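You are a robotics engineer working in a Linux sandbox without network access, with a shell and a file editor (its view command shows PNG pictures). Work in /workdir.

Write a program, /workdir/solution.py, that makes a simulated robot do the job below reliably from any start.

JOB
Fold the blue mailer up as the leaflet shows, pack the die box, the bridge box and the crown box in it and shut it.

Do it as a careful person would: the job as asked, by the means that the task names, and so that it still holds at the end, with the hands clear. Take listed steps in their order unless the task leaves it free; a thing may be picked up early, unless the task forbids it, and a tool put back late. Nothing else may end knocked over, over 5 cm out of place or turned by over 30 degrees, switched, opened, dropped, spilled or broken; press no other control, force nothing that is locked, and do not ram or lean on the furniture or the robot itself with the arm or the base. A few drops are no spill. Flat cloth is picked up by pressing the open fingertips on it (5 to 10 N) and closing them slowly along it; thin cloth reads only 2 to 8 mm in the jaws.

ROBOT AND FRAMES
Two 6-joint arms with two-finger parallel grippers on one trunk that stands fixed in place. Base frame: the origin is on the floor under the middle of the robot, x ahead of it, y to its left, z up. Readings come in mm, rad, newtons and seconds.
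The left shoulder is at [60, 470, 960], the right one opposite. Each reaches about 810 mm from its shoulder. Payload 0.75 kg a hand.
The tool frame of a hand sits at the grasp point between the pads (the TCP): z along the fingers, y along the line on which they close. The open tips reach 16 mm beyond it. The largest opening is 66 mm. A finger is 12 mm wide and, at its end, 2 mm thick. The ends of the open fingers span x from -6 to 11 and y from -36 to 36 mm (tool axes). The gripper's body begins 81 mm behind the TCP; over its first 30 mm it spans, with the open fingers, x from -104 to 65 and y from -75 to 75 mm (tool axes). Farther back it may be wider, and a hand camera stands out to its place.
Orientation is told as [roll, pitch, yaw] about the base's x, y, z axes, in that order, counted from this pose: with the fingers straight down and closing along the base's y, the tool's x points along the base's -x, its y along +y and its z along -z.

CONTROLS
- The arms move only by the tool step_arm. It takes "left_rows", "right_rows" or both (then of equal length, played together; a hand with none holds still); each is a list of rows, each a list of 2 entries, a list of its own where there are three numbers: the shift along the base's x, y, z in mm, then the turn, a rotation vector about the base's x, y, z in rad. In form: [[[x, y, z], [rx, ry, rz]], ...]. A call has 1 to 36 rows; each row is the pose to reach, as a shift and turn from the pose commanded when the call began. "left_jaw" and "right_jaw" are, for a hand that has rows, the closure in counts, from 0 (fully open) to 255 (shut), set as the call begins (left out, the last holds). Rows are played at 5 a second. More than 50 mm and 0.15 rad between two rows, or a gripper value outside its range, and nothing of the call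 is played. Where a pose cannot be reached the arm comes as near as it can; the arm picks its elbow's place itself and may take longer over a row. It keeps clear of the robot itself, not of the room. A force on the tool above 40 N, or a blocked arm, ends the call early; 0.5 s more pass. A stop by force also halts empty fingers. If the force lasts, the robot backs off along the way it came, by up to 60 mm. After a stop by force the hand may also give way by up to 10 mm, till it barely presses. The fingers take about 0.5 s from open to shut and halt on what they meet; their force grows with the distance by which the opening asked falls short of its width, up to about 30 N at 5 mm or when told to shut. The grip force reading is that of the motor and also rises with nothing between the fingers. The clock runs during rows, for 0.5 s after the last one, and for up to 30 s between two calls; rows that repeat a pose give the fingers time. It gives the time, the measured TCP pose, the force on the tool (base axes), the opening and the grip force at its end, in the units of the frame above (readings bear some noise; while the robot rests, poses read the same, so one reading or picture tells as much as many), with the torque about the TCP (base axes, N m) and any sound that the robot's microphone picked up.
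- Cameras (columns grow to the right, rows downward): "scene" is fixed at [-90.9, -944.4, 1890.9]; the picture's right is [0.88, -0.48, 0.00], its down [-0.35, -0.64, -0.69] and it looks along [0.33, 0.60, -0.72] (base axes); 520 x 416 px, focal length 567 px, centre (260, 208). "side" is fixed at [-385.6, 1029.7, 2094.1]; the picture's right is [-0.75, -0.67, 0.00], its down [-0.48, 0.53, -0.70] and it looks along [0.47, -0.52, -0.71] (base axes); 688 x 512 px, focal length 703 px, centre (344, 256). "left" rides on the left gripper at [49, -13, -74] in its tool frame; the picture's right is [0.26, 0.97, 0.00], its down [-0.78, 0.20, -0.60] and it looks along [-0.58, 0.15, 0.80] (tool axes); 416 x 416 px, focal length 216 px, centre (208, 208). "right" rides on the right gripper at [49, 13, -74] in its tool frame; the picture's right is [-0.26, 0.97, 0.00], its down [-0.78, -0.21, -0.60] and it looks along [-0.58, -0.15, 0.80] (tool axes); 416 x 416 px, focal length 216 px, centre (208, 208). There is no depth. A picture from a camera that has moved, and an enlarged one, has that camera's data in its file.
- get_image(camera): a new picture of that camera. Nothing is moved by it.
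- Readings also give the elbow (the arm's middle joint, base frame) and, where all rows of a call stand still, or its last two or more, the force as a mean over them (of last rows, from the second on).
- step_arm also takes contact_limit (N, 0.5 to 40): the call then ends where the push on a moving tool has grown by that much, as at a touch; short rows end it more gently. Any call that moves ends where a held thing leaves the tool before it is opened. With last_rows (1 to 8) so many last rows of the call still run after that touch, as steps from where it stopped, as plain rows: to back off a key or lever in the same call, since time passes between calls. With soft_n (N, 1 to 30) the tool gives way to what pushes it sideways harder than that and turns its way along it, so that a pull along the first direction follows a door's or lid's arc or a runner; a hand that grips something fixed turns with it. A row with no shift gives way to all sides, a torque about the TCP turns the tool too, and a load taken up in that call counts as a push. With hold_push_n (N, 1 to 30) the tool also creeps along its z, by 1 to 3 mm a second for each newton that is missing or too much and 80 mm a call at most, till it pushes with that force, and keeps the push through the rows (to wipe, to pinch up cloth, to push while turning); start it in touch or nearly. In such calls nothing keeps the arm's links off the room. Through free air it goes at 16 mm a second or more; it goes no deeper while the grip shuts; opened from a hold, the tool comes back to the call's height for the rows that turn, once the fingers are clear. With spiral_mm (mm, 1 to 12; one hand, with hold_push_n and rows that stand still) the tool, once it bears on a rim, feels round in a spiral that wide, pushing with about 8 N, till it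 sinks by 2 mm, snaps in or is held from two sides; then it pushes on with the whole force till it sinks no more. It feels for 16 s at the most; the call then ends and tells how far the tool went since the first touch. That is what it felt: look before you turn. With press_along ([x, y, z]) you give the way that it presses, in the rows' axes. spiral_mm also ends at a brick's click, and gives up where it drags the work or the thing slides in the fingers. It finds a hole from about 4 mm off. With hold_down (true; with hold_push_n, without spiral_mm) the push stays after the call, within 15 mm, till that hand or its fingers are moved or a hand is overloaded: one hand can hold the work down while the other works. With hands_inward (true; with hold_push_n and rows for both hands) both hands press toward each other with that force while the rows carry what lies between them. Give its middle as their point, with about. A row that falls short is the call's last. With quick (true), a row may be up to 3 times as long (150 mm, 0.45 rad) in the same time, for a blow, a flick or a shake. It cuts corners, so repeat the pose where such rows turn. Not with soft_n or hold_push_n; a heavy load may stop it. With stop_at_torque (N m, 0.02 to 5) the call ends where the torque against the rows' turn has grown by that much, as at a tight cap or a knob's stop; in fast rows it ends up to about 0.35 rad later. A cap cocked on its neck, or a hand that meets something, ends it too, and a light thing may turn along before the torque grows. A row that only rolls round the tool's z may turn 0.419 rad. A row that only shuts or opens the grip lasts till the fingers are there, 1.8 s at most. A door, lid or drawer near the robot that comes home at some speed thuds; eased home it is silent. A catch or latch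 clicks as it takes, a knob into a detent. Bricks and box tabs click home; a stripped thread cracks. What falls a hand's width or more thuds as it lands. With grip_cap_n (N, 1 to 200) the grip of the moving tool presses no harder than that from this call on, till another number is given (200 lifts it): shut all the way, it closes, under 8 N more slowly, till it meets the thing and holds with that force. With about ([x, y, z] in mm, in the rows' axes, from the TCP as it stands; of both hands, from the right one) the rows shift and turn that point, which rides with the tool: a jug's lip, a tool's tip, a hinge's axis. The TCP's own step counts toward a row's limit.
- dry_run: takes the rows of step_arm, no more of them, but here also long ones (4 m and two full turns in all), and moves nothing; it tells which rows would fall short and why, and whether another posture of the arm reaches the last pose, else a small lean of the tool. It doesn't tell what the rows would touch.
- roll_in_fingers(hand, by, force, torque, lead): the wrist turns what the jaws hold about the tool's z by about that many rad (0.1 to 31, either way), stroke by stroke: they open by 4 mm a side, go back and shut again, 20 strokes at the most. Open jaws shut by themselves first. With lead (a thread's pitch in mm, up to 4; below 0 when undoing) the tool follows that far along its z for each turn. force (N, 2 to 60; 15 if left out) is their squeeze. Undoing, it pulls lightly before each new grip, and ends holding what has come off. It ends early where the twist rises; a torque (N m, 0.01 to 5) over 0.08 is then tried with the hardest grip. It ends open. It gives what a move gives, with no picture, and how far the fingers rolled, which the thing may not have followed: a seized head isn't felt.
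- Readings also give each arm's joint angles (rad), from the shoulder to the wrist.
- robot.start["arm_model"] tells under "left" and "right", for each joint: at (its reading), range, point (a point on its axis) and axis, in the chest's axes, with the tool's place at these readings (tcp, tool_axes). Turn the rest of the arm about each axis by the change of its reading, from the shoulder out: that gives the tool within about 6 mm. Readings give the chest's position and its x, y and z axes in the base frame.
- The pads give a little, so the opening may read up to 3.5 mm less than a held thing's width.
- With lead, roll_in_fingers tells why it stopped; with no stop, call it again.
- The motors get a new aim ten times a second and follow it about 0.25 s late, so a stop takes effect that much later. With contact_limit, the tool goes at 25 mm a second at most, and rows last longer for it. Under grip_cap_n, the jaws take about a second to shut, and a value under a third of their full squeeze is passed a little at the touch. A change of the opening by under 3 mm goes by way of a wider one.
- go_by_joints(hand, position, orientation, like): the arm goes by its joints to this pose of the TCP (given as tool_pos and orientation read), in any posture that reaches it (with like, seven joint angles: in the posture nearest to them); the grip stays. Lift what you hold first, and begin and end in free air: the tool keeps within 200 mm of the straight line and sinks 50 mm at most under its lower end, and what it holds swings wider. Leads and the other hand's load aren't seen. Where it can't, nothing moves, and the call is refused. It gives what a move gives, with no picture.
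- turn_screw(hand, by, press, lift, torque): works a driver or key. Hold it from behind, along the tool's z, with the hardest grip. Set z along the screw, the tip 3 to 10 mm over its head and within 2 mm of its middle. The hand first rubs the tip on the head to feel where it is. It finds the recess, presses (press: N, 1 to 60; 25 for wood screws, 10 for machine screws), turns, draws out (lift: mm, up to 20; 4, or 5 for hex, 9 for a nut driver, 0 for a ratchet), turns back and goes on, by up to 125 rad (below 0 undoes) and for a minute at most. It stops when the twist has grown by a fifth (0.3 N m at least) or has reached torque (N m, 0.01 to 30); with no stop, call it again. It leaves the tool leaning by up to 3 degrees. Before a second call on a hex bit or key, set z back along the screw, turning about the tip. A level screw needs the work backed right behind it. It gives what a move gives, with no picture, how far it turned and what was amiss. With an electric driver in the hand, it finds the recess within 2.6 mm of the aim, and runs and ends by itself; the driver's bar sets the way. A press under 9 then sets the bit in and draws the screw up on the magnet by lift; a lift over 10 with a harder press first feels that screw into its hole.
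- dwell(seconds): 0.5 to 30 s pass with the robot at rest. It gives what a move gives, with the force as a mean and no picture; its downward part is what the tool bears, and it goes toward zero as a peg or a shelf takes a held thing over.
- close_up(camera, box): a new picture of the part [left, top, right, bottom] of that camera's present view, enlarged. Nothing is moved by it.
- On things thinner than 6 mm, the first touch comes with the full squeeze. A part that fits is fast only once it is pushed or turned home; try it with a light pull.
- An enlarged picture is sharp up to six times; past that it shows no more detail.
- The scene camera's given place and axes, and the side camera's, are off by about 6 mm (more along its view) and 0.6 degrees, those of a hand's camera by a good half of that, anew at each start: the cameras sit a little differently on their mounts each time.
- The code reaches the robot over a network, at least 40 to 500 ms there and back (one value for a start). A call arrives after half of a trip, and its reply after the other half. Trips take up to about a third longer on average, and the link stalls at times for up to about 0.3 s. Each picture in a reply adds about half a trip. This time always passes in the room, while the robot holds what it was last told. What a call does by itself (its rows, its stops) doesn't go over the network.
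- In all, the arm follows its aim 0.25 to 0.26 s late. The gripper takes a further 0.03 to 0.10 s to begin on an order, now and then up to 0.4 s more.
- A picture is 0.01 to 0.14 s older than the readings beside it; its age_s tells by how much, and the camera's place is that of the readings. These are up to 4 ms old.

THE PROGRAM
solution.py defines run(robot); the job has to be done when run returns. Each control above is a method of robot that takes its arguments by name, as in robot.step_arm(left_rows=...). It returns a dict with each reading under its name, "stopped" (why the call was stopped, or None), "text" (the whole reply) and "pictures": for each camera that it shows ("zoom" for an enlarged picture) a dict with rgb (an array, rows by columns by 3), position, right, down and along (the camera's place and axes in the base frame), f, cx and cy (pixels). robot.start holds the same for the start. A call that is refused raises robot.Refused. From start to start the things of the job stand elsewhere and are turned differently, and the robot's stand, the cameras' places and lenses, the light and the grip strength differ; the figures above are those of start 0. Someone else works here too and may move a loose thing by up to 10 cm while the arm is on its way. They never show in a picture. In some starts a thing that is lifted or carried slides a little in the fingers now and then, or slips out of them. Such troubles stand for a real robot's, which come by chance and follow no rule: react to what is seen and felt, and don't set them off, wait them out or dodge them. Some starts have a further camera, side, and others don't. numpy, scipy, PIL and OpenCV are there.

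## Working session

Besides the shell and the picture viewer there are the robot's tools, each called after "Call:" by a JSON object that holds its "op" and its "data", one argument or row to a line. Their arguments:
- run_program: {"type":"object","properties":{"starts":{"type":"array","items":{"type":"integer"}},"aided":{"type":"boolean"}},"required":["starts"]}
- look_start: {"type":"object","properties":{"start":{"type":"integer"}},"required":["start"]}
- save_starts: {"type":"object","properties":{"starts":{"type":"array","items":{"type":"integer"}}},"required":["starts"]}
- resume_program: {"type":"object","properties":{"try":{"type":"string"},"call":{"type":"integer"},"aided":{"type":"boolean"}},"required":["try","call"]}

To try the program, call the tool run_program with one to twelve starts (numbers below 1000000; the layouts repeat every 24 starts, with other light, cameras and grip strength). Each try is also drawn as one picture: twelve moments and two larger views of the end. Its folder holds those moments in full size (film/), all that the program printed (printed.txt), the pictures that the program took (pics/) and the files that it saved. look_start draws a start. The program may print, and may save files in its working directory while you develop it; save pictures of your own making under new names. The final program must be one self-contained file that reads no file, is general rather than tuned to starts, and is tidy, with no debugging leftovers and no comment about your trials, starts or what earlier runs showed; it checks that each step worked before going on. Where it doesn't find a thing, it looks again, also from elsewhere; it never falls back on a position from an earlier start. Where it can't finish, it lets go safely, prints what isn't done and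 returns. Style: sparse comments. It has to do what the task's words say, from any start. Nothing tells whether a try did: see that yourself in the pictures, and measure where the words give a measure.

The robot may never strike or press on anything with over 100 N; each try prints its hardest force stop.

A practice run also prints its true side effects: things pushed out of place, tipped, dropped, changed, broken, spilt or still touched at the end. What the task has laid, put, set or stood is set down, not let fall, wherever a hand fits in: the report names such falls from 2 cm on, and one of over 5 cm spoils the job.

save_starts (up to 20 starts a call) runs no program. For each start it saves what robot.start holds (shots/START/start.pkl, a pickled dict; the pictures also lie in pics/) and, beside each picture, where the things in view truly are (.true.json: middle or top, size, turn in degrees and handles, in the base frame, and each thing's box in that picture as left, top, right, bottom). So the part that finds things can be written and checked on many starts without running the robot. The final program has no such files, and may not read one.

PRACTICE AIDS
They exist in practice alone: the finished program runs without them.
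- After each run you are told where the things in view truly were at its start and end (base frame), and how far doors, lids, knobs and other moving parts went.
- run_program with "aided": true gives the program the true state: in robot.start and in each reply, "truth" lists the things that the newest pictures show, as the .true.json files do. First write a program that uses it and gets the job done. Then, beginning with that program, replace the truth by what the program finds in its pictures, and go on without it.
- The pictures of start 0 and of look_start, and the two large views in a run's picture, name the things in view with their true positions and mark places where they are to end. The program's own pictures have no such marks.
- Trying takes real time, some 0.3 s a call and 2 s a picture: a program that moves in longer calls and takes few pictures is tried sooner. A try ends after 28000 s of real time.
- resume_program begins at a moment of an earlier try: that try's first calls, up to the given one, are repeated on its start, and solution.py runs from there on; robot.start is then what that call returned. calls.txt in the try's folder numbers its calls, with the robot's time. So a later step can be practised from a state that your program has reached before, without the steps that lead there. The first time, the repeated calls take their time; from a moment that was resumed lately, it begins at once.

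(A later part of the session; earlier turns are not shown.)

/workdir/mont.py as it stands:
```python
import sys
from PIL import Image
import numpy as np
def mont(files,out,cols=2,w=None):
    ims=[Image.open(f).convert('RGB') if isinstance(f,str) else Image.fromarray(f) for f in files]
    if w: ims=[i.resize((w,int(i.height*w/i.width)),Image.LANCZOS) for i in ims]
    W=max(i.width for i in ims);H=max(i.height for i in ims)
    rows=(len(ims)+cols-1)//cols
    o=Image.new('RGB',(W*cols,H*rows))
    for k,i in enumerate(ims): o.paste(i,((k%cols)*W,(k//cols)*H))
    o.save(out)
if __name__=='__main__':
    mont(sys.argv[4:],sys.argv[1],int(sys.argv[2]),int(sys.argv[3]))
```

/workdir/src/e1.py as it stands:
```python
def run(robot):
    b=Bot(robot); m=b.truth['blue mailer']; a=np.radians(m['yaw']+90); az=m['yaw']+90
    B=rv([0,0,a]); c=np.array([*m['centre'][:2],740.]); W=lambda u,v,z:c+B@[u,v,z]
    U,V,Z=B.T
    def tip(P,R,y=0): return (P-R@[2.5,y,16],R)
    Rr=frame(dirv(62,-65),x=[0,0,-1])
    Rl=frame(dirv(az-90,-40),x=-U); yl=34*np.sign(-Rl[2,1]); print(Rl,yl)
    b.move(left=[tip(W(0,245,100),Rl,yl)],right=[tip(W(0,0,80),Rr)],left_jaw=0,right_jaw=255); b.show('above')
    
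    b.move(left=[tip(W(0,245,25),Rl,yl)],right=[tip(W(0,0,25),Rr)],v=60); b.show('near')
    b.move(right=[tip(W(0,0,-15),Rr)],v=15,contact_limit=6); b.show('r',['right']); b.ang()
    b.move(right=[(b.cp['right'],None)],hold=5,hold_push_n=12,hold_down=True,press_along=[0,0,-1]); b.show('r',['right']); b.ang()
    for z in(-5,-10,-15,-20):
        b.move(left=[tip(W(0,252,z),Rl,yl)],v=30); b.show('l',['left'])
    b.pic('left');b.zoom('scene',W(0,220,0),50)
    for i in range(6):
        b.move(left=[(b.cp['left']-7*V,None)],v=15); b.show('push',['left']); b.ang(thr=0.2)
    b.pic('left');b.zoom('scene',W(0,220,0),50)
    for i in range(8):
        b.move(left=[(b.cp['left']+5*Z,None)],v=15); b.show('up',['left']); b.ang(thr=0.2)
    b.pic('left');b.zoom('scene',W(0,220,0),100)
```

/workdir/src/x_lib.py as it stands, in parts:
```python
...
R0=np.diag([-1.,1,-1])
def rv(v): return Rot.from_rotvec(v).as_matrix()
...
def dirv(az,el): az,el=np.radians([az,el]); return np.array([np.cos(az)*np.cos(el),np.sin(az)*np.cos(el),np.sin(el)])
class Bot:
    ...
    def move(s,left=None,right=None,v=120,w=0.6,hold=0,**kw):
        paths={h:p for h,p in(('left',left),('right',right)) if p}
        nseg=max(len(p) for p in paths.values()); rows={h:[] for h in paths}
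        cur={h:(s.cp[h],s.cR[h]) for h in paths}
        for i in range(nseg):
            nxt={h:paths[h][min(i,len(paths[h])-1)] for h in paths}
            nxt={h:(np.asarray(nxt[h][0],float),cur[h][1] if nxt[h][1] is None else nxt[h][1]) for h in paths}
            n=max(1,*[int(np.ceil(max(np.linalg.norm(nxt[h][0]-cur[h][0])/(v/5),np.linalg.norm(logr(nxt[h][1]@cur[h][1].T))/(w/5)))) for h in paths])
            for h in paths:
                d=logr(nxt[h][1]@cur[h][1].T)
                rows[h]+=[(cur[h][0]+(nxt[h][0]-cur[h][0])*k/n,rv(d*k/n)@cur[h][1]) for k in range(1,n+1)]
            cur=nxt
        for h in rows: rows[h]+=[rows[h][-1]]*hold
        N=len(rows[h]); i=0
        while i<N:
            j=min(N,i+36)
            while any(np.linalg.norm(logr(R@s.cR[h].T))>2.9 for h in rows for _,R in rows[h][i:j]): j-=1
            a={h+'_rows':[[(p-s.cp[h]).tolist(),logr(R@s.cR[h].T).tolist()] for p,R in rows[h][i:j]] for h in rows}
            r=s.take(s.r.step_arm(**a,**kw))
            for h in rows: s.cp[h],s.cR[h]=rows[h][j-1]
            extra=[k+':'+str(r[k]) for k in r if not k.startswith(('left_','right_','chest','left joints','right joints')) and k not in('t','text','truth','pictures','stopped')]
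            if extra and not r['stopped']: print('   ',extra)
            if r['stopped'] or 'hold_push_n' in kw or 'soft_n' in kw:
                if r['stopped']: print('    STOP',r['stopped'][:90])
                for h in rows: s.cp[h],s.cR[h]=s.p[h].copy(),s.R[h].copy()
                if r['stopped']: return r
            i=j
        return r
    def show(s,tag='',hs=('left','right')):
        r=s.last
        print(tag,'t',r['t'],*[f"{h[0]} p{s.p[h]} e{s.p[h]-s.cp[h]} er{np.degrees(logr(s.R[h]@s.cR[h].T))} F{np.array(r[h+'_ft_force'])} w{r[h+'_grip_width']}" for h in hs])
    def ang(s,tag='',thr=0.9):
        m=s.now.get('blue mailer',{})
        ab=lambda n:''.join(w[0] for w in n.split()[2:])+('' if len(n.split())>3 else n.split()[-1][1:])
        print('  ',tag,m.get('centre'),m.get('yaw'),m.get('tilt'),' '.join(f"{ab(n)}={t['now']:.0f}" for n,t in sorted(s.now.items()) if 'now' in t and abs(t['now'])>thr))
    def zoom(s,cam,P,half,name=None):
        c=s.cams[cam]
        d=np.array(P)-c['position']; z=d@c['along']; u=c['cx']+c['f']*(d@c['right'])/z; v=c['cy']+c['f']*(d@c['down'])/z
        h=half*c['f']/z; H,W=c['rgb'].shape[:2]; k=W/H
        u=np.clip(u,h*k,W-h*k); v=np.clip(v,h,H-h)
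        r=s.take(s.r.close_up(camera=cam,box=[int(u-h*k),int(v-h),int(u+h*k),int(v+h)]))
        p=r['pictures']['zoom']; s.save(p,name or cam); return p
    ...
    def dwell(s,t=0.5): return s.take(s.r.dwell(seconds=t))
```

Call:
{"op": "run_program", "data": {
  "starts": [16],
  "aided": true
}}

```text
start 16: the program ran to its end; ended at 33 s after 28 calls; force stops 1, the hardest at 42 N; side effects: case mailer is still touched; picture: runs/009_start16/film.png
truly, at the start (base frame, mm): blue mailer middle [342.0, 73.0, 741.0], turned -102.0 degrees; die box middle [645.0, -190.0, 755.0], turned -90.0 degrees; blue mailer inside top [346.0, 72.0, 743.0], turned -102.0 degrees; bridge box middle [560.0, -182.0, 754.0], turned -96.0 degrees; crown box middle [480.0, -174.0, 754.0], turned -102.0 degrees; blue mailer front wall middle [255.0, 91.0, 741.0], turned to 0.0 degrees (shut 90.0, open 0.0); blue mailer back wall middle [430.0, 55.0, 741.0], turned to -0.0 degrees (shut 90.0, open 0.0); blue mailer left outer wall middle [367.0, 192.0, 741.0], turned to -0.0 degrees (shut 90.0, open 0.0); blue mailer left front ear middle [279.0, 199.0, 741.0], turned to -0.0 degrees (shut 90.0, open 0.0); blue mailer left back ear middle [450.0, 163.0, 741.0], turned to 0.0 degrees (shut 90.0, open 0.0); blue mailer left wall top middle [374.0, 227.0, 741.0], turned to 0.0 degrees (shut 90.0, open 0.0); blue mailer right outer wall middle [318.0, -45.0, 741.0], turned to -0.0 degrees (shut 90.0, open 0.0); blue mailer right front ear middle [234.0, -17.0, 741.0], turned to -0.0 degrees (shut 90.0, open 0.0); blue mailer right back ear middle [406.0, -52.0, 741.0], turned to 0.0 degrees (shut 90.0, open 0.0); dispatch board middle [565.0, -182.0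, 742.0], turned -96.0 degrees; blue mailer left inner wall middle [381.0, 261.0, 741.0], turned to 0.0 degrees (shut 90.0, open 0.0)
truly, at the end (base frame, mm): blue mailer middle [347.0, 82.0, 741.0], turned -102.0 degrees; die box middle [645.0, -190.0, 755.0], turned -90.0 degrees; blue mailer inside top [351.0, 81.0, 743.0], turned -102.0 degrees; bridge box middle [560.0, -182.0, 754.0], turned -96.0 degrees; crown box middle [480.0, -174.0, 754.0], turned -102.0 degrees; blue mailer left inner wall middle [386.0, 270.0, 742.0], turned to -0.0 degrees (shut 90.0, open 0.0); blue mailer front wall middle [260.0, 100.0, 742.0], turned to 0.0 degrees (shut 90.0, open 0.0); blue mailer left wall top middle [379.0, 235.0, 742.0], turned to -0.0 degrees (shut 90.0, open 0.0); blue mailer back wall middle [434.0, 64.0, 741.0], turned to -0.0 degrees (shut 90.0, open 0.0); blue mailer right outer wall middle [322.0, -37.0, 742.0], turned to 0.0 degrees (shut 90.0, open 0.0); blue mailer left outer wall middle [371.0, 200.0, 742.0], turned to 0.0 degrees (shut 90.0, open 0.0); blue mailer right front ear middle [238.0, -8.0, 742.0], turned to 0.0 degrees (shut 90.0, open 0.0); blue mailer right back ear middle [410.0, -44.0, 742.0], turned to 0.0 degrees (shut 90.0, open 0.0); blue mailer left front ear middle [283.0, 207.0, 742.0], turned to 0.0 degrees (shut 90.0, open 0.0); blue mailer left back ear middle [455.0, 172.0, 742.0], turned to 0.0 degrees (shut 90.0, open 0.0); blue mailer right wall top middle [315.0, -72.0, 742.0], turned to -0.0 degrees (shut 90.0, open 0.0)
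truly, parts that move: blue mailer front wall turns from 90 (shut) to 0 (open) degrees: 0 at the start, 0 to 0.1 on the way, 0 at the end; blue mailer back wall turns from 90 (shut) to 0 (open) degrees: -0 at the start, -0 to -0 on the way, -0 at the end; blue mailer left outer wall turns from 90 (shut) to 0 (open) degrees: -0 at the start, -0 to -0 on the way, 0 at the end; blue mailer left front ear turns from 90 (shut) to 0 (open) degrees: -0 at the start, -0 to -0 on the way, 0 at the end; blue mailer left back ear turns from 90 (shut) to 0 (open) degrees: 0 at the start, 0 to 0 on the way, 0 at the end; blue mailer left wall top turns from 90 (shut) to 0 (open) degrees: 0 at the start, 0 to 0 on the way, -0 at the end; blue mailer right outer wall turns from 90 (shut) to 0 (open) degrees: -0 at the start, -0 to -0 on the way, 0 at the end; blue mailer right front ear turns from 90 (shut) to 0 (open) degrees: -0 at the start, -0 to -0 on the way, 0 at the end
74.2] e[-4.4 -0.7 12.9] er[-1.4  0.6  0.3] F[-9.8  4.3 15.1] w65.0
l t 15.1 l p[390.6 309.3 773.6] e[-4.2 -0.3 17.3] er[-1.8  0.7  0.5] F[-11.8   4.8  23.8] w63.8
push t 17.2 l p[390.9 309.1 773.5] e[-2.5  6.4 17.2] er[-2.   0.7  0.6] F[-6.9 12.  26.7] w63.7
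    [346.0, 81.0, 741.0] -102.0 0 
push t 18.4 l p[391.  308.9 773.6] e[-0.9 13.  17.3] er[-1.9  0.7  0.9] F[-5.5 17.3 24.7] w63.8
    [346.0, 81.0, 741.0] -102.0 0 
push t 19.7 l p[391.7 308.4 773.9] e[ 1.2 19.4 17.6] er[-1.9  0.8  1.8] F[-7.9 21.4 28.5] w63.8
    [347.0, 82.0, 741.0] -102.0 0 
    STOP stopped in row 3 (left hand): the force on the tool passed its limit at 42 N (the readings
push t 20.8 l p[391.8 308.  774.8] e[0. 0. 0.] er[0. 0. 0.] F[-0.6  0.   1.3] w65.5
    [347.0, 82.0, 741.0] -102.0 0 
    ['stops so far:1, the hardest at 42 N']
push t 22.1 l p[393.  307.5 774.7] e[ 2.7  6.3 -0.1] er[-0.1 -0.1  0.4] F[2.4 6.1 1.7] w65.5
    [347.0, 82.0, 741.0] -102.0 0 
    ['stops so far:1, the hardest at 42 N']
push t 23.3 l p[394.5 305.4 774.9] e[ 5.6 11.1  0.1] er[-0.  -0.3  1.1] F[3.5 8.4 4.9] w65.4
    [347.0, 82.0, 741.0] -102.0 0 
    ['stops so far:1, the hardest at 42 N']
up t 25.3 l p[390.1 296.6 775.2] e[ 1.2  2.3 -4.6] er[ 0.2 -0.3 -0.1] F[ 6.8  1.4 -6.2] w66.0
    [347.0, 82.0, 741.0] -102.0 0 
    ['stops so far:1, the hardest at 42 N']
up t 26.4 l p[390.6 296.3 780.4] e[ 1.7  2.  -4.4] er[ 0.2 -0.2  0.2] F[ 6.5  0.6 -7. ] w66.0
    [347.0, 82.0, 741.0] -102.0 0 
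    ['stops so far:1, the hardest at 42 N']
up t 27.5 l p[389.6 296.4 784.1] e[ 0.7  2.1 -5.7] er[ 0.2 -0.2  0.2] F[ 7.5 -0.1 -8.2] w66.0
    [347.0, 82.0, 741.0] -102.0 0 
    ['stops so far:1, the hardest at 42 N']
up t 28.5 l p[390.1 295.9 790. ] e[ 1.2  1.6 -4.8] er[ 0.2 -0.2  0.2] F[ 5.8 -0.9 -7.6] w66.0
    [347.0, 82.0, 741.0] -102.0 0 
    ['stops so far:1, the hardest at 42 N']
up t 29.6 l p[390.7 295.8 794.7] e[ 1.8  1.5 -5.1] er[ 0.2 -0.2  0.3] F[ 7.5 -0.4 -7.8] w66.0
    [347.0, 82.0, 741.0] -102.0 0 
    ['stops so far:1, the hardest at 42 N']
up t 30.7 l p[391.  295.5 798.5] e[ 2.1  1.2 -6.3] er[ 0.2 -0.   0.2] F[ 5.9  0.1 -6.5] w66.0
    [347.0, 82.0, 741.0] -102.0 0 
    ['stops so far:1, the hardest at 42 N']
up t 31.7 l p[390.5 296.  804.2] e[ 1.6  1.7 -5.6] er[ 0.2 -0.3 -0.1] F[ 7.5 -0.2 -6.8] w66.0
    [347.0, 82.0, 741.0] -102.0 0 
    ['stops so far:1, the hardest at 42 N']
up t 32.8 l p[389.9 295.8 809. ] e[ 1.   1.5 -5.8] er[0.2 0.  0.1] F[ 4.4  0.4 -6.8] w66.0
    [347.0, 82.0, 741.0] -102.0 0
```

```bash
cd /workdir; R=runs/$(ls runs | tail -1); python3 mont.py pics/m1.png 3 460 $R/z0[135]*
```

```text
(no output)
```

View /workdir/pics/m1.png

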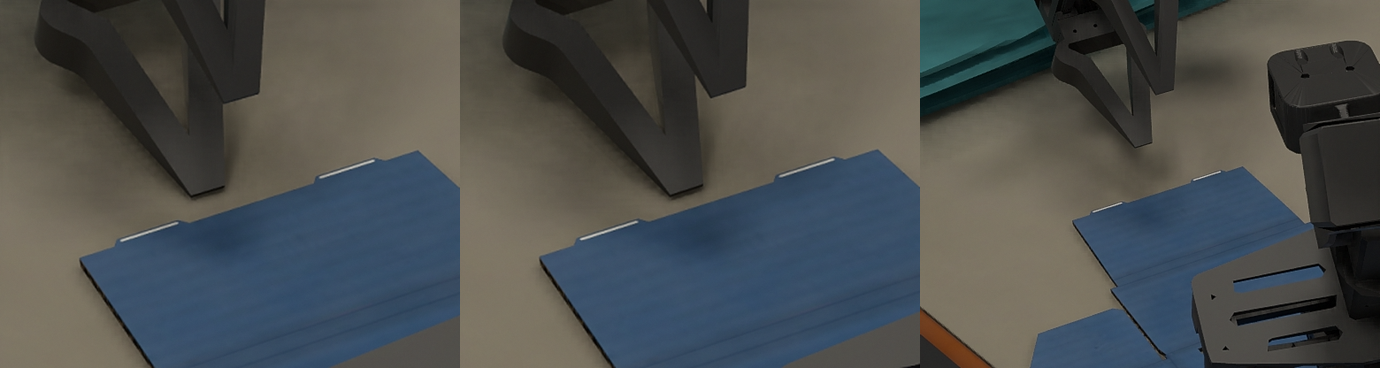

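```bash
cd /workdir
python3 - <<'E'
s=open('src/e1.py').read()
s=s.replace("for z in(-5,-10,-15,-20):","for z in(-14,-5):").replace("-7*V","-8*V").replace("b.show('up',['left']); ","")
open('src/e1.py','w').write(s)
s=open('src/x_lib.py').read()
s=s.replace("'chest',","'chest','stops so',")
open('src/x_lib.py','w').write(s)
E
cat src/x_lib.py src/e1.py > solution.py
```

```text
(no output)
```

Call:
{"op": "run_program", "data": {
  "starts": [16],
  "aided": true
}}

```text
start 16: the program ran to its end; ended at 32 s after 26 calls; force stops 0; side effects: case mailer is still touched; case mailer left inner is still touched; picture: runs/010_start16/film.png
truly, at the start (base frame, mm): blue mailer middle [342.0, 73.0, 741.0], turned -102.0 degrees; die box middle [645.0, -190.0, 755.0], turned -90.0 degrees; blue mailer inside top [346.0, 72.0, 743.0], turned -102.0 degrees; bridge box middle [560.0, -182.0, 754.0], turned -96.0 degrees; crown box middle [480.0, -174.0, 754.0], turned -102.0 degrees; blue mailer front wall middle [255.0, 91.0, 741.0], turned to 0.0 degrees (shut 90.0, open 0.0); blue mailer back wall middle [430.0, 55.0, 741.0], turned to -0.0 degrees (shut 90.0, open 0.0); blue mailer left outer wall middle [367.0, 192.0, 741.0], turned to -0.0 degrees (shut 90.0, open 0.0); blue mailer left front ear middle [279.0, 199.0, 741.0], turned to -0.0 degrees (shut 90.0, open 0.0); blue mailer left back ear middle [450.0, 163.0, 741.0], turned to 0.0 degrees (shut 90.0, open 0.0); blue mailer left wall top middle [374.0, 227.0, 741.0], turned to 0.0 degrees (shut 90.0, open 0.0); blue mailer right outer wall middle [318.0, -45.0, 741.0], turned to -0.0 degrees (shut 90.0, open 0.0); blue mailer right front ear middle [234.0, -17.0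, 741.0], turned to -0.0 degrees (shut 90.0, open 0.0); blue mailer right back ear middle [406.0, -52.0, 741.0], turned to 0.0 degrees (shut 90.0, open 0.0); dispatch board middle [565.0, -182.0, 742.0], turned -96.0 degrees; blue mailer left inner wall middle [381.0, 261.0, 741.0], turned to 0.0 degrees (shut 90.0, open 0.0)
truly, at the end (base frame, mm): blue mailer middle [348.0, 78.0, 741.0], turned -103.0 degrees; die box middle [645.0, -190.0, 755.0], turned -90.0 degrees; blue mailer inside top [352.0, 77.0, 743.0], turned -103.0 degrees; bridge box middle [560.0, -182.0, 754.0], turned -96.0 degrees; crown box middle [480.0, -174.0, 754.0], turned -102.0 degrees; blue mailer left inner wall middle [390.0, 259.0, 762.0], turned to 21.3 degrees (shut 90.0, open 0.0); blue mailer left wall top middle [383.0, 231.0, 742.0], turned to 14.4 degrees (shut 90.0, open 0.0); blue mailer front wall middle [261.0, 98.0, 742.0], turned to 0.2 degrees (shut 90.0, open 0.0); blue mailer back wall middle [435.0, 58.0, 741.0], turned to 0.0 degrees (shut 90.0, open 0.0); blue mailer left outer wall middle [375.0, 196.0, 741.0], turned to -0.0 degrees (shut 90.0, open 0.0); blue mailer right outer wall middle [321.0, -40.0, 742.0], turned to 0.5 degrees (shut 90.0, open 0.0); blue mailer right front ear middle [238.0, -9.0, 742.0], turned to 0.0 degrees (shut 90.0, open 0.0); blue mailer right back ear middle [408.0, -49.0, 742.0], turned to 0.0 degrees (shut 90.0, open 0.0); blue mailer left front ear middle [287.0, 205.0, 742.0], turned to 0.0 degrees (shut 90.0, open 0.0); blue mailer left back ear middle [458.0, 166.0, 742.0], turned to 0.1 degrees (shut 90.0, open 0.0); blue mailer right wall top middle [312.0, -75.0, 742.0], turned to -0.0 degrees (shut 90.0, open 0.0)
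truly, parts that move: blue mailer front wall turns from 90 (shut) to 0 (open) degrees: 0 at the start, 0 to 0.2 on the way, 0.2 at the end; blue mailer back wall turns from 90 (shut) to 0 (open) degrees: -0 at the start, -0 to -0 on the way, 0 at the end; blue mailer left outer wall turns from 90 (shut) to 0 (open) degrees: -0 at the start, -0 to 0.8 on the way, -0 at the end; blue mailer left front ear turns from 90 (shut) to 0 (open) degrees: -0 at the start, -0 to -0 on the way, 0 at the end; blue mailer left back ear turns from 90 (shut) to 0 (open) degrees: 0 at the start, 0 to 0.1 on the way, 0.1 at the end; blue mailer left wall top turns from 90 (shut) to 0 (open) degrees: 0 at the start, -0.1 to 14.4 on the way, 14.4 at the end; blue mailer right outer wall turns from 90 (shut) to 0 (open) degrees: -0 at the start, -0 to 0.5 on the way, 0.5 at the end; blue mailer right front ear turns from 90 (shut) to 0 (open) degrees: -0 at the start, -0 to -0 on the way, 0 at the end
[[-1.   0.1 -0.2]
 [ 0.2  0.6 -0.7]
 [ 0.  -0.8 -0.6]] 34.0
above t 3.9 l p[393.3 303.  883.6] e[-0.1  0.3  7.3] er[-0.5 -0.2  0.5] F[ 0.9 -1.3  2.3] w65.7 r p[339.1  60.5 829. ] e[-0.8 -8.5 -6.6] er[-0.6  0.7 -0.2] F[ -5.9 -11.6   2.1] w0.0
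near t 5.9 l p[392.1 302.3 807.2] e[-1.3 -0.4  5.9] er[-0.9  0.2  0.4] F[0.4 0.  3.4] w65.7 r p[340.9  64.9 780.2] e[ 1.  -4.1 -0.4] er[ 0.2  0.4 -0.1] F[-1.6 -2.3  4. ] w0.0
    STOP stopped in row 11 (right hand): the force on the tool changed by as much as was asked; the
r t 8.8 r p[341.7  66.4 759.6] e[0. 0. 0.] er[0. 0. 0.] F[-1.9 -2.5  0.9] w0.0
    [343.0, 74.0, 741.0] -102.0 0 
r t 10.6 r p[344.5  72.1 759.2] e[0. 0. 0.] er[0. 0. 0.] F[ -5.6 -10.7  13.2] w0.0
    [346.0, 80.0, 741.0] -102.0 0 
l t 12.7 l p[389.5 308.1 774.1] e[-5.3 -1.5 11.8] er[-1.4  0.6  0.2] F[-10.5   1.7  14.3] w64.7
l t 13.7 l p[389.6 307.9 774.6] e[-5.2 -1.7  3.3] er[-1.4  0.8  0.3] F[-1.2 -0.9 -1.6] w65.6
push t 15.7 l p[391.7 306.3 774.9] e[-1.5  4.5  3.6] er[-1.   0.6  0.8] F[ 5.8  3.  -2. ] w66.1
    [347.0, 81.0, 741.0] -102.0 0 
push t 17.0 l p[390.9 295.6 775.1] e[-0.6  1.7  3.8] er[-1.   0.2  0.4] F[ 5.8  0.3 -4.4] w66.1
    [347.0, 82.0, 741.0] -102.0 0 
push t 18.2 l p[391.5 294.1 774.8] e[1.6 8.  3.5] er[-0.9  0.1  1.2] F[ 5.5  4.9 -0.2] w65.9
    [347.0, 82.0, 741.0] -102.0 0 
push t 19.5 l p[392.  293.2 774.9] e[ 3.8 14.9  3.6] er[-0.6  0.2  1.9] F[ 4.6 10.6  0.1] w66.0
    [347.0, 82.0, 741.0] -102.0 0 
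push t 20.8 l p[393.5 291.9 775. ] e[ 7.  21.4  3.7] er[-0.2  0.   2.8] F[ 3.7 16.3  3.3] w66.0
    [347.0, 81.0, 741.0] -102.0 0 
push t 22.0 l p[396.2 288.6 775. ] e[11.3 26.   3.7] er[-0.1 -0.3  3.7] F[ 6.  16.5  1.6] w66.0
    [347.0, 79.0, 741.0] -103.0 0 row=0
    [348.0, 78.0, 741.0] -103.0 0 row=0
    [348.0, 78.0, 741.0] -103.0 0 liw=1 low=1 lwt=1 row=0
    [348.0, 78.0, 741.0] -103.0 0 liw=5 lwt=4 row=0
    [348.0, 78.0, 741.0] -103.0 0 liw=8 lwt=7 row=0
    [348.0, 78.0, 741.0] -103.0 0 liw=10 lwt=9 row=0
    [348.0, 78.0, 741.0] -103.0 0 liw=13 lwt=12 row=0
    [348.0, 78.0, 741.0] -103.0 0 liw=16 lwt=14 row=0
    [348.0, 78.0, 741.0] -103.0 0 liw=21 lwt=14 row=0
```

```bash
cd /workdir; R=runs/$(ls runs | tail -1); python3 mont.py pics/m1.png 3 460 $R/z0[135]*
```

```text
(no output)
```

View /workdir/pics/m1.png

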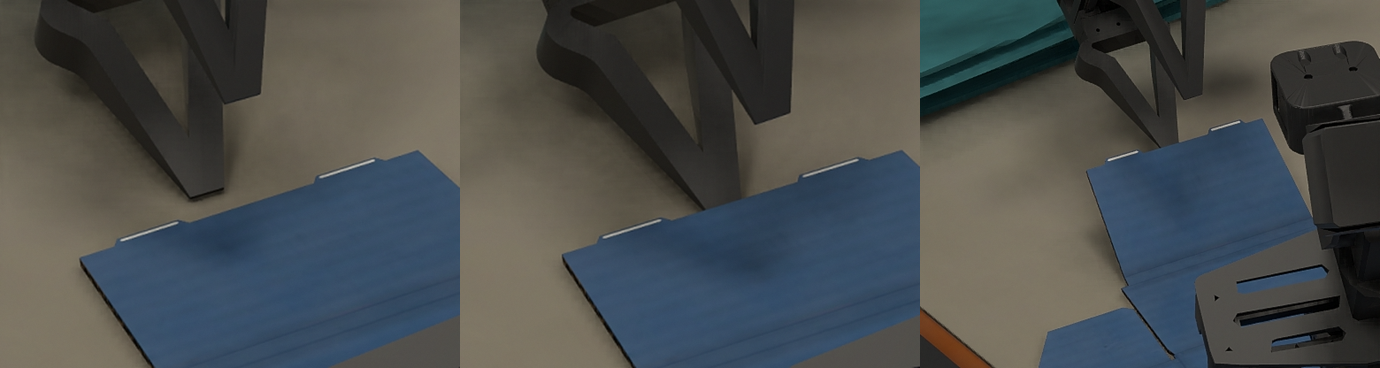

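```bash
cd /workdir
cat > src/e1.py <<'E'
def run(robot):
    b=Bot(robot); m=b.truth['blue mailer']; a=np.radians(m['yaw']+90); az=m['yaw']+90
    B=rv([0,0,a]); c=np.array([*m['centre'][:2],740.]); W=lambda u,v,z:c+B@[u,v,z]
    U,V,Z=B.T
    b.cams['scene']=robot.get_image(camera='scene')['pictures']['scene']
    Rl=b.R['left'].copy()
    def tip(P,R=Rl,y=34): return (P-R@[2.5,y,16],R)
    print('tip',B.T@(b.p['left']+Rl@[2.5,34,16]-c))
    def arc(t,r=50,v0=160): t=np.radians(t); return tip(W(0,v0+r*np.cos(t)+3*np.sin(t),r*np.sin(t)))
    def st(tag): print(tag,'tip',B.T@(b.p['left']+b.R['left']@[2.5,34,16]-c),end=' '); b.ang()
    for top in(45,75,105,135):
        b.move(left=[arc(t) for t in range(30,top+1,15)],v=60); st('held')
        b.zoom('scene',W(0,150,30),120)
        b.move(left=[arc(t) for t in range(top,10,-15)],v=60); st('rel'); b.dwell(3); st('3s')
    b.zoom('scene',W(0,150,30),120)
E
cat src/x_lib.py src/e1.py > solution.py; tail -3 runs/010_start16/calls.txt
```

```text
24 31.2 s step_arm
25 31.3 s get_image
26 31.6 s close_up
```

Call:
{"op": "resume_program", "data": {
  "try": "010_start16",
  "call": 24,
  "aided": true
}}

```text
start 16: the program ran to its end; ended at 70 s after 18 calls; force stops 0; side effects: case mailer is still touched; picture: runs/011_start16/film.png
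truly, at the start (base frame, mm): blue mailer middle [342.0, 73.0, 741.0], turned -102.0 degrees; die box middle [645.0, -190.0, 755.0], turned -90.0 degrees; blue mailer inside top [346.0, 72.0, 743.0], turned -102.0 degrees; bridge box middle [560.0, -182.0, 754.0], turned -96.0 degrees; crown box middle [480.0, -174.0, 754.0], turned -102.0 degrees; blue mailer front wall middle [255.0, 91.0, 741.0], turned to 0.0 degrees (shut 90.0, open 0.0); blue mailer back wall middle [430.0, 55.0, 741.0], turned to -0.0 degrees (shut 90.0, open 0.0); blue mailer left outer wall middle [367.0, 192.0, 741.0], turned to -0.0 degrees (shut 90.0, open 0.0); blue mailer left front ear middle [279.0, 199.0, 741.0], turned to -0.0 degrees (shut 90.0, open 0.0); blue mailer left back ear middle [450.0, 163.0, 741.0], turned to 0.0 degrees (shut 90.0, open 0.0); blue mailer left wall top middle [374.0, 227.0, 741.0], turned to 0.0 degrees (shut 90.0, open 0.0); blue mailer right outer wall middle [318.0, -45.0, 741.0], turned to -0.0 degrees (shut 90.0, open 0.0); blue mailer right front ear middle [234.0, -17.0, 741.0], turned to -0.0 degrees (shut 90.0, open 0.0); blue mailer right back ear middle [406.0, -52.0, 741.0], turned to 0.0 degrees (shut 90.0, open 0.0); dispatch board middle [565.0, -182.0, 742.0], turned -96.0 degrees; blue mailer left inner wall middle [381.0, 261.0, 741.0], turned to 0.0 degrees (shut 90.0, open 0.0)
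truly, at the end (base frame, mm): blue mailer middle [348.0, 75.0, 741.0], turned -103.0 degrees; die box middle [645.0, -190.0, 755.0], turned -90.0 degrees; blue mailer inside top [351.0, 74.0, 743.0], turned -103.0 degrees; bridge box middle [560.0, -182.0, 754.0], turned -96.0 degrees; crown box middle [480.0, -174.0, 754.0], turned -102.0 degrees; blue mailer left inner wall middle [385.0, 241.0, 772.0], turned to 68.7 degrees (shut 90.0, open 0.0); blue mailer left wall top middle [382.0, 228.0, 742.0], turned to 1.4 degrees (shut 90.0, open 0.0); blue mailer left outer wall middle [374.0, 193.0, 742.0], turned to 0.2 degrees (shut 90.0, open 0.0); blue mailer front wall middle [261.0, 94.0, 742.0], turned to 0.2 degrees (shut 90.0, open 0.0); blue mailer back wall middle [435.0, 55.0, 741.0], turned to 0.0 degrees (shut 90.0, open 0.0); blue mailer left front ear middle [286.0, 201.0, 742.0], turned to 0.0 degrees (shut 90.0, open 0.0); blue mailer right outer wall middle [321.0, -44.0, 742.0], turned to 0.4 degrees (shut 90.0, open 0.0); blue mailer left back ear middle [457.0, 163.0, 742.0], turned to 0.1 degrees (shut 90.0, open 0.0); blue mailer right front ear middle [238.0, -14.0, 742.0], turned to 0.0 degrees (shut 90.0, open 0.0); blue mailer right back ear middle [409.0, -52.0, 742.0], turned to 0.1 degrees (shut 90.0, open 0.0); blue mailer right wall top middle [313.0, -79.0, 742.0], turned to -0.1 degrees (shut 90.0, open 0.0)
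truly, parts that move: blue mailer front wall turns from 90 (shut) to 0 (open) degrees: 0 at the start, 0 to 0.2 on the way, 0.2 at the end; blue mailer back wall turns from 90 (shut) to 0 (open) degrees: -0 at the start, -0 to -0 on the way, 0 at the end; blue mailer left outer wall turns from 90 (shut) to 0 (open) degrees: -0 at the start, -0.1 to 0.8 on the way, 0.2 at the end; blue mailer left front ear turns from 90 (shut) to 0 (open) degrees: -0 at the start, -0 to -0 on the way, 0 at the end; blue mailer left back ear turns from 90 (shut) to 0 (open) degrees: 0 at the start, 0 to 0.1 on the way, 0.1 at the end; blue mailer left wall top turns from 90 (shut) to 0 (open) degrees: 0 at the start, -3.5 to 14.5 on the way, 1.4 at the end; blue mailer right outer wall turns from 90 (shut) to 0 (open) degrees: -0 at the start, -0 to 0.5 on the way, 0.4 at the end; blue mailer right front ear turns from 90 (shut) to 0 (open) degrees: -0 at the start, -0 to 0.1 on the way, 0 at the end
tip [ -1.9 213.2  37.8]
held tip [  0.6 211.4  35.7]     [348.0, 76.0, 741.0] -103.0 0 liw=24 lwt=10
rel tip [  0.4 219.6  16.9]     [348.0, 75.0, 741.0] -103.0 0 liw=15 lwt=2
3s tip [  0.4 219.9  15.9]     [348.0, 75.0, 741.0] -103.0 0 liw=14 lwt=2
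held tip [  4.  172.1  60.6]     [348.0, 72.0, 741.0] -104.0 0 liw=75
rel tip [  4.  215.8  20.7]     [348.0, 72.0, 741.0] -104.0 0 liw=22 lwt=-2
3s tip [  3.9 216.1  19.6]     [348.0, 72.0, 741.0] -104.0 0 liw=22 lwt=-2
held tip [  0.  135.   59.7]     [348.0, 74.0, 741.0] -103.0 0 liw=109 lwt=2
rel tip [  0.6 216.6  20. ]     [348.0, 73.0, 741.0] -103.0 0 liw=23 lwt=-3
3s tip [  0.6 216.9  19.3]     [348.0, 73.0, 741.0] -103.0 0 liw=22 lwt=-4
held tip [ -5.7 114.5  39.9]     [347.0, 74.0, 741.0] -103.0 0 liw=131 lwt=8
rel tip [-10.6 190.2  17.3]     [348.0, 74.0, 741.0] -103.0 0 liw=69 lwt=1
3s tip [ -9.8 190.8  17.1]     [348.0, 75.0, 741.0] -103.0 0 liw=69 lwt=1
```

```bash
cd /workdir; R=runs/$(ls runs | tail -1); python3 mont.py pics/m1.png 3 400 $R/z0*
```

```text
(no output)
```

View /workdir/pics/m1.png

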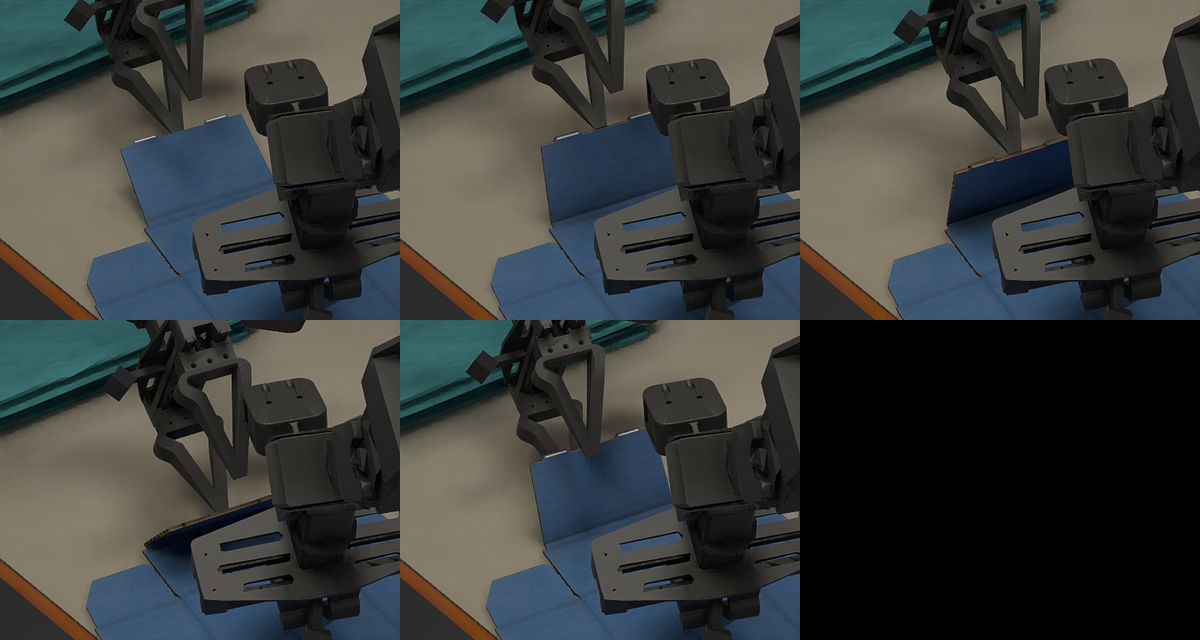

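```bash
cd /workdir; cat > src/e1.py <<'E'
def run(robot):
    b=Bot(robot); m=b.truth['blue mailer']; a=np.radians(m['yaw']+90); az=m['yaw']+90
    B=rv([0,0,a]); c=np.array([*m['centre'][:2],740.]); W=lambda u,v,z:c+B@[u,v,z]
    U,V,Z=B.T
    b.cams['scene']=robot.get_image(camera='scene')['pictures']['scene']
    Rl=b.R['left'].copy()
    def tip(P,R=Rl,y=34): return (P-R@[2.5,y,16],R)
    def st(tag): print(tag,'tip',B.T@(b.p['left']+b.R['left']@[2.5,34,16]-c),end=' '); b.ang()
    for v in(160,145,132,120):
        b.move(left=[tip(W(0,190,35)),tip(W(0,v,35))],v=60); st('held')
        b.move(left=[tip(W(0,200,35))],v=60); st('rel'); b.dwell(3); st('3s')
    b.zoom('scene',W(0,150,30),120)
    b.dwell(20); st('20s')
    b.move(left=[tip(W(0,200,20)),tip(W(0,140,20)),tip(W(0,120,15))],v=40); st('held')
    b.zoom('scene',W(0,150,30),120)
    b.move(left=[tip(W(0,200,35))],v=60); st('rel'); b.dwell(3); st('3s')
    b.zoom('scene',W(0,150,30),120)
E
cat src/x_lib.py src/e1.py > solution.py; tail -3 runs/011_start16/calls.txt
```

```text
40 65.6 s step_arm
41 69.3 s dwell
42 69.4 s close_up
```

Call:
{"op": "resume_program", "data": {
  "try": "011_start16",
  "call": 41,
  "aided": true
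}}

```text
start 16: the program ran to its end; ended at 129 s after 20 calls; force stops 0; side effects: case mailer is still touched; picture: runs/012_start16/film.png
truly, at the start (base frame, mm): blue mailer middle [342.0, 73.0, 741.0], turned -102.0 degrees; die box middle [645.0, -190.0, 755.0], turned -90.0 degrees; blue mailer inside top [346.0, 72.0, 743.0], turned -102.0 degrees; bridge box middle [560.0, -182.0, 754.0], turned -96.0 degrees; crown box middle [480.0, -174.0, 754.0], turned -102.0 degrees; blue mailer front wall middle [255.0, 91.0, 741.0], turned to 0.0 degrees (shut 90.0, open 0.0); blue mailer back wall middle [430.0, 55.0, 741.0], turned to -0.0 degrees (shut 90.0, open 0.0); blue mailer left outer wall middle [367.0, 192.0, 741.0], turned to -0.0 degrees (shut 90.0, open 0.0); blue mailer left front ear middle [279.0, 199.0, 741.0], turned to -0.0 degrees (shut 90.0, open 0.0); blue mailer left back ear middle [450.0, 163.0, 741.0], turned to 0.0 degrees (shut 90.0, open 0.0); blue mailer left wall top middle [374.0, 227.0, 741.0], turned to 0.0 degrees (shut 90.0, open 0.0); blue mailer right outer wall middle [318.0, -45.0, 741.0], turned to -0.0 degrees (shut 90.0, open 0.0); blue mailer right front ear middle [234.0, -17.0, 741.0], turned to -0.0 degrees (shut 90.0, open 0.0); blue mailer right back ear middle [406.0, -52.0, 741.0], turned to 0.0 degrees (shut 90.0, open 0.0); dispatch board middle [565.0, -182.0, 742.0], turned -96.0 degrees; blue mailer left inner wall middle [381.0, 261.0, 741.0], turned to 0.0 degrees (shut 90.0, open 0.0)
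truly, at the end (base frame, mm): blue mailer middle [348.0, 76.0, 741.0], turned -103.0 degrees; die box middle [645.0, -190.0, 755.0], turned -90.0 degrees; blue mailer inside top [352.0, 75.0, 743.0], turned -103.0 degrees; bridge box middle [560.0, -182.0, 754.0], turned -96.0 degrees; crown box middle [480.0, -174.0, 754.0], turned -102.0 degrees; blue mailer left inner wall middle [384.0, 236.0, 773.0], turned to 80.9 degrees (shut 90.0, open 0.0); blue mailer left wall top middle [383.0, 229.0, 742.0], turned to 1.4 degrees (shut 90.0, open 0.0); blue mailer front wall middle [262.0, 95.0, 742.0], turned to 0.2 degrees (shut 90.0, open 0.0); blue mailer back wall middle [435.0, 56.0, 741.0], turned to 0.0 degrees (shut 90.0, open 0.0); blue mailer left outer wall middle [375.0, 194.0, 741.0], turned to 0.0 degrees (shut 90.0, open 0.0); blue mailer right outer wall middle [322.0, -42.0, 742.0], turned to 0.3 degrees (shut 90.0, open 0.0); blue mailer left back ear middle [458.0, 164.0, 742.0], turned to 0.1 degrees (shut 90.0, open 0.0); blue mailer left front ear middle [287.0, 203.0, 742.0], turned to 0.0 degrees (shut 90.0, open 0.0); blue mailer right front ear middle [238.0, -12.0, 742.0], turned to 0.0 degrees (shut 90.0, open 0.0); blue mailer right back ear middle [409.0, -51.0, 742.0], turned to 0.1 degrees (shut 90.0, open 0.0); blue mailer right wall top middle [314.0, -77.0, 742.0], turned to -0.1 degrees (shut 90.0, open 0.0)
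truly, parts that move: blue mailer front wall turns from 90 (shut) to 0 (open) degrees: 0 at the start, 0 to 0.2 on the way, 0.2 at the end; blue mailer back wall turns from 90 (shut) to 0 (open) degrees: -0 at the start, -0 to -0 on the way, 0 at the end; blue mailer left outer wall turns from 90 (shut) to 0 (open) degrees: -0 at the start, -0.1 to 4.9 on the way, 0 at the end; blue mailer left front ear turns from 90 (shut) to 0 (open) degrees: -0 at the start, -0 to -0 on the way, 0 at the end; blue mailer left back ear turns from 90 (shut) to 0 (open) degrees: 0 at the start, 0 to 0.1 on the way, 0.1 at the end; blue mailer left wall top turns from 90 (shut) to 0 (open) degrees: 0 at the start, -3.4 to 14.5 on the way, 1.4 at the end; blue mailer right outer wall turns from 90 (shut) to 0 (open) degrees: -0 at the start, -0 to 0.5 on the way, 0.3 at the end; blue mailer right front ear turns from 90 (shut) to 0 (open) degrees: -0 at the start, -0 to -0 on the way, 0 at the end
held tip [ -1.4 167.   26.6]     [348.0, 75.0, 741.0] -103.0 0 liw=79 low=2 lwt=2
rel tip [ -1.4 200.3  28.1]     [348.0, 75.0, 741.0] -103.0 0 liw=69 lwt=1
3s tip [ -0.3 200.7  28.6]     [348.0, 75.0, 741.0] -103.0 0 liw=69 lwt=1
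held tip [  1.9 153.7  28.4]     [348.0, 75.0, 741.0] -103.0 0 liw=104 low=2 lwt=5
rel tip [ -0.2 199.7  29.4]     [348.0, 75.0, 741.0] -103.0 0 liw=69 lwt=1
3s tip [ -0.2 199.8  29.8]     [348.0, 75.0, 741.0] -103.0 0 liw=69 lwt=1
held tip [  1.8 141.8  29.5]     [348.0, 75.0, 741.0] -103.0 0 liw=121 low=5 lwt=7
rel tip [  1.6 199.   30.8]     [348.0, 75.0, 741.0] -103.0 0 liw=69 lwt=1
3s tip [  1.4 199.5  31.1]     [348.0, 75.0, 741.0] -103.0 0 liw=69 lwt=1
held tip [  1.7 128.5  30.3]     [348.0, 75.0, 741.0] -103.0 0 liw=134 low=3 lwt=8
rel tip [  1.4 200.3  30.4]     [348.0, 75.0, 741.0] -103.0 0 liw=72 lwt=1
3s tip [  1.2 200.5  30.4]     [348.0, 76.0, 741.0] -103.0 0 liw=72 lwt=1
20s tip [  0.4 201.   31. ]     [348.0, 76.0, 741.0] -103.0 0 liw=72 lwt=1
held tip [  2.  128.5  14.1]     [348.0, 76.0, 741.0] -103.0 0 liw=154 lwt=8
rel tip [  1.8 201.3  28.9]     [348.0, 76.0, 741.0] -103.0 0 liw=81 lwt=1
3s tip [  1.4 201.4  29.2]     [348.0, 76.0, 741.0] -103.0 0 liw=81 lwt=1
```

```bash
cd /workdir
cat > src/e1.py <<'E'
import pickle
def run(robot):
    b=Bot(robot); m=b.truth['blue mailer']; a=np.radians(m['yaw']+90); az=m['yaw']+90
    B=rv([0,0,a]); c=np.array([*m['centre'][:2],740.]); W=lambda u,v,z:c+B@[u,v,z]
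    rng=np.random.default_rng(int(c[0])); log=[]
    park={'left':([330,430,1050],R0),'right':([330,-430,1050],R0)}
    b.move(left=[park['left']],right=[park['right']],v=200)
    for cam in('scene','side'):
        log.append((cam,None,None,b.zoom(cam,W(80,0,0),270)))
    for h,sg in(('left',1),('right',-1)):
        for i in range(22):
            for k in range(100):
                el=rng.uniform(-90,-40); azi=-sg*rng.uniform(0,110); z=dirv(azi,el)
                ax=unit(np.cross(z,[0,0,1])); R=rv(ax*np.radians(90+el))@R0
                R=R@rv([0,0,rng.uniform(-1.6,1.6)+sg*0.5])
                p=W(rng.uniform(-40,80),sg*rng.uniform(-30,170),rng.uniform(90,170))
                w=p-200*R[:,2]
                if np.linalg.norm(w-[60,sg*470,960])<585: break
            b.move(**{h:[(p,R)]},v=200,w=0.7,hold=2)
            if np.linalg.norm(b.p[h]-b.cp[h])>25: b.cp[h]=b.p[h].copy(); b.cR[h]=b.R[h].copy()
            pic=robot.get_image(camera=h)['pictures'][h]
            log.append((h,{k:v for k,v in b.last.items() if k not in('truth','pictures','text')},(b.cp[h].copy(),b.cR[h].copy()),pic))
        b.move(**{h:[park[h]]},v=200,w=0.7)
    pickle.dump((dict(robot.start),log),open('cal.pkl','wb'))
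E
cat src/x_lib.py src/e1.py > solution.py
cat > src/model.py <<'E'
# ---------------------------------------------------------------- the mailer
# Mailer axes: u toward the lid, v to the left, w up from the card's middle plane.
TABLE = 740.0
CARD = 3.0
HALF_U, HALF_V, WALL = 56.5, 88.25, 65.0


def _mirror(half):
    return half + [(u, -v) for u, v in reversed(half)]


def _arc(u, v, r, a0, a1, n):
    return [(u + r * np.cos(a), v + r * np.sin(a)) for a in np.radians(np.linspace(a0, a1, n))]


def _panels():
    """name: (parent, a point on the crease, direction away from it, outline)"""
    ear = [(59.9, 85), (59.9, 133.7), (63.5, 137.3), (103.3, 137.3), (117.2, 113.1), (119.7, 85)]
    wing = [(125.0, 76.7), (126.5, 86.6), (129.9, 96.5), (135.8, 105.8), (144.8, 114.5), (156.4, 124),
            (169.7, 133.4), (204.5, 133.4), (225.0, 76.7)]
    out = {
        'base': (None, (0, 0), (1, 0), _mirror([(-HALF_U, HALF_V), (HALF_U, HALF_V)])),
        'front': ('base', (-HALF_U, 0), (-1, 0), _mirror([(-121.5, 86), (-HALF_U, 86)])),
        'back': ('base', (HALF_U, 0), (1, 0), _mirror([(HALF_U, 86), (121.5, 86)])),
        'lid': ('back', (121.5, 0), (1, 0), _mirror([(121.5, 78), (231.3, 78)])),
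        'tuck': ('lid', (231.3, 0), (1, 0), _mirror([(231.3, 72.7)] + _arc(268.5, 50.7, 22, 90, 0, 5))),
    }
    for s in (1, -1):
        def side(points, su=1):
            return [(su * u, s * v) for u, v in points]
        out['front_ear', s] = ('front', (0, 85 * s), (0, s), side(ear, -1))
        out['back_ear', s] = ('back', (0, 85 * s), (0, s), side(ear))
        out['wing', s] = ('lid', (0, 76.7 * s), (0, s), side(wing))
        out['outer', s] = ('base', (0, HALF_V * s), (0, s),
                           side([(-58, HALF_V), (-58, 153.25), (58, 153.25), (58, HALF_V)]))
        out['top', s] = (('outer', s), (0, 153.25 * s), (0, s),
                         side([(-53.8, 153.25), (-53.8, 160.25), (53.8, 160.25), (53.8, 153.25)]))
        out['inner', s] = (('top', s), (0, 160.25 * s), (0, s),
                           side([(-53.8, 160.25), (-50.8, 223.2), (50.8, 223.2), (53.8, 160.25)]))
    return out


PANELS = _panels()
NAMES = list(PANELS)
INDEX = {n: i for i, n in enumerate(NAMES)}
PARENT = [INDEX.get(PANELS[n][0], -1) for n in NAMES]
PIVOT = np.array([[*PANELS[n][1], 0] for n in NAMES], float)
AXIS = np.cross([[*PANELS[n][2], 0] for n in NAMES], [0, 0, 1.0])
OUTLINE = [np.array(PANELS[n][3], float) for n in NAMES]
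MOVES = np.eye(len(NAMES), dtype=bool)
for _i in range(1, len(NAMES)):
    MOVES[_i] |= MOVES[PARENT[_i]]


def _inside(i, uv, margin=0.0):
    """Which of these points of the flat blank lie in panel i, grown by margin."""
    a = OUTLINE[i]
    e = np.roll(a, -1, 0) - a
    n = np.column_stack([e[:, 1], -e[:, 0]]) / np.linalg.norm(e, axis=1)[:, None]
    n *= np.sign(((a - a.mean(0)) * n).sum(1))[:, None]
    return (uv @ n.T - (a * n).sum(1) < margin).all(-1)


def _edge_samples(step=4.0):
    """Rows of panel, u, v, outward normal, and the crease that the edge lies on (0 for a cut edge)."""
    rows = []

    def add(i, a, b, centre, sign=1):
        a, b = np.asarray(a, float), np.asarray(b, float)
        length = np.linalg.norm(b - a)
        n = np.array([b[1] - a[1], a[0] - b[0]]) / length
        n *= sign * np.sign(n @ (a - centre))
        count = max(1, int(length / step))
        for t in (np.arange(count) + 0.5) / count:
            p = a + t * (b - a)
            crease = 0
            for j in range(len(NAMES)):
                if sign > 0 and (PARENT[j] == i or PARENT[i] == j) and _inside(j, (p + 0.7 * n)[None])[0]:
                    crease = max(i, j)
            notch = NAMES[i] == 'front' and p[0] < -121 and abs(p[1]) < 12
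            tab = abs(p[1]) > 223 and 17 < abs(p[0]) < 42
            if not notch and not tab:
                rows.append([i, *p, *n, crease])

    for i, poly in enumerate(OUTLINE):
        for a, b in zip(poly, np.roll(poly, -1, 0)):
            add(i, a, b, poly.mean(0))
    for su in (1, -1):
        for sv in (1, -1):
            slot = np.array([(18, 79), (41.6, 79), (41.6, 83.3), (18, 83.3)]) * [su, sv]
            for a, b in zip(slot, np.roll(slot, -1, 0)):
                add(0, a, b, slot.mean(0), -1)
    notch = _arc(-121.5, 0, 10.5, -75, 75, 6)
    for a, b in zip(notch, notch[1:]):
        add(INDEX['front'], a, b, np.array([-121.5, 0]), -1)
    return np.array(rows)


EDGES = _edge_samples()


class Mailer:
    """The mailer's pose and the angles of its creases."""

    def __init__(self, x, y, yaw):
        self.p = np.array([x, y, TABLE + CARD / 2])
        self.R = turn([0, 0, yaw])
        self.angle = np.zeros(len(NAMES))

    def copy(self):
        return copy.deepcopy(self)

    def __getitem__(self, name):
        return np.degrees(self.angle[INDEX[name]])

    def __setitem__(self, name, degrees):
        self.angle[INDEX[name]] = np.radians(degrees)

    @property
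    def yaw(self):
        return np.arctan2(self.R[1, 0], self.R[0, 0])

    def at(self, u, v, w):
        return self.p + self.R @ [u, v, w]

    def local(self, point):
        return (point - self.p) @ self.R

    def frames(self):
        Rs, ps = [self.R], [self.p]
        folds = Rotation.from_rotvec(AXIS * self.angle[:, None]).as_matrix()
        for i in range(1, len(NAMES)):
            R = Rs[PARENT[i]] @ folds[i]
            ps.append(ps[PARENT[i]] + (Rs[PARENT[i]] - R) @ PIVOT[i])
            Rs.append(R)
        return np.array(Rs), np.array(ps)

    def on(self, name, u, v, w=0.0):
        """Where a point of the flat blank now is."""
        Rs, ps = self.frames()
        return ps[INDEX[name]] + Rs[INDEX[name]] @ [u, v, w]
E
cat > src/head.py <<'E'
import copy

import cv2
import numpy as np
from scipy.spatial.transform import Rotation

UP = np.array([0, 0, 1.0])


def turn(vector):
    return Rotation.from_rotvec(vector).as_matrix()


def rotvec(R):
    return Rotation.from_matrix(R).as_rotvec()


def unit(v):
    v = np.asarray(v, float)
    return v / np.linalg.norm(v)


E
```

```text
(no output)
```

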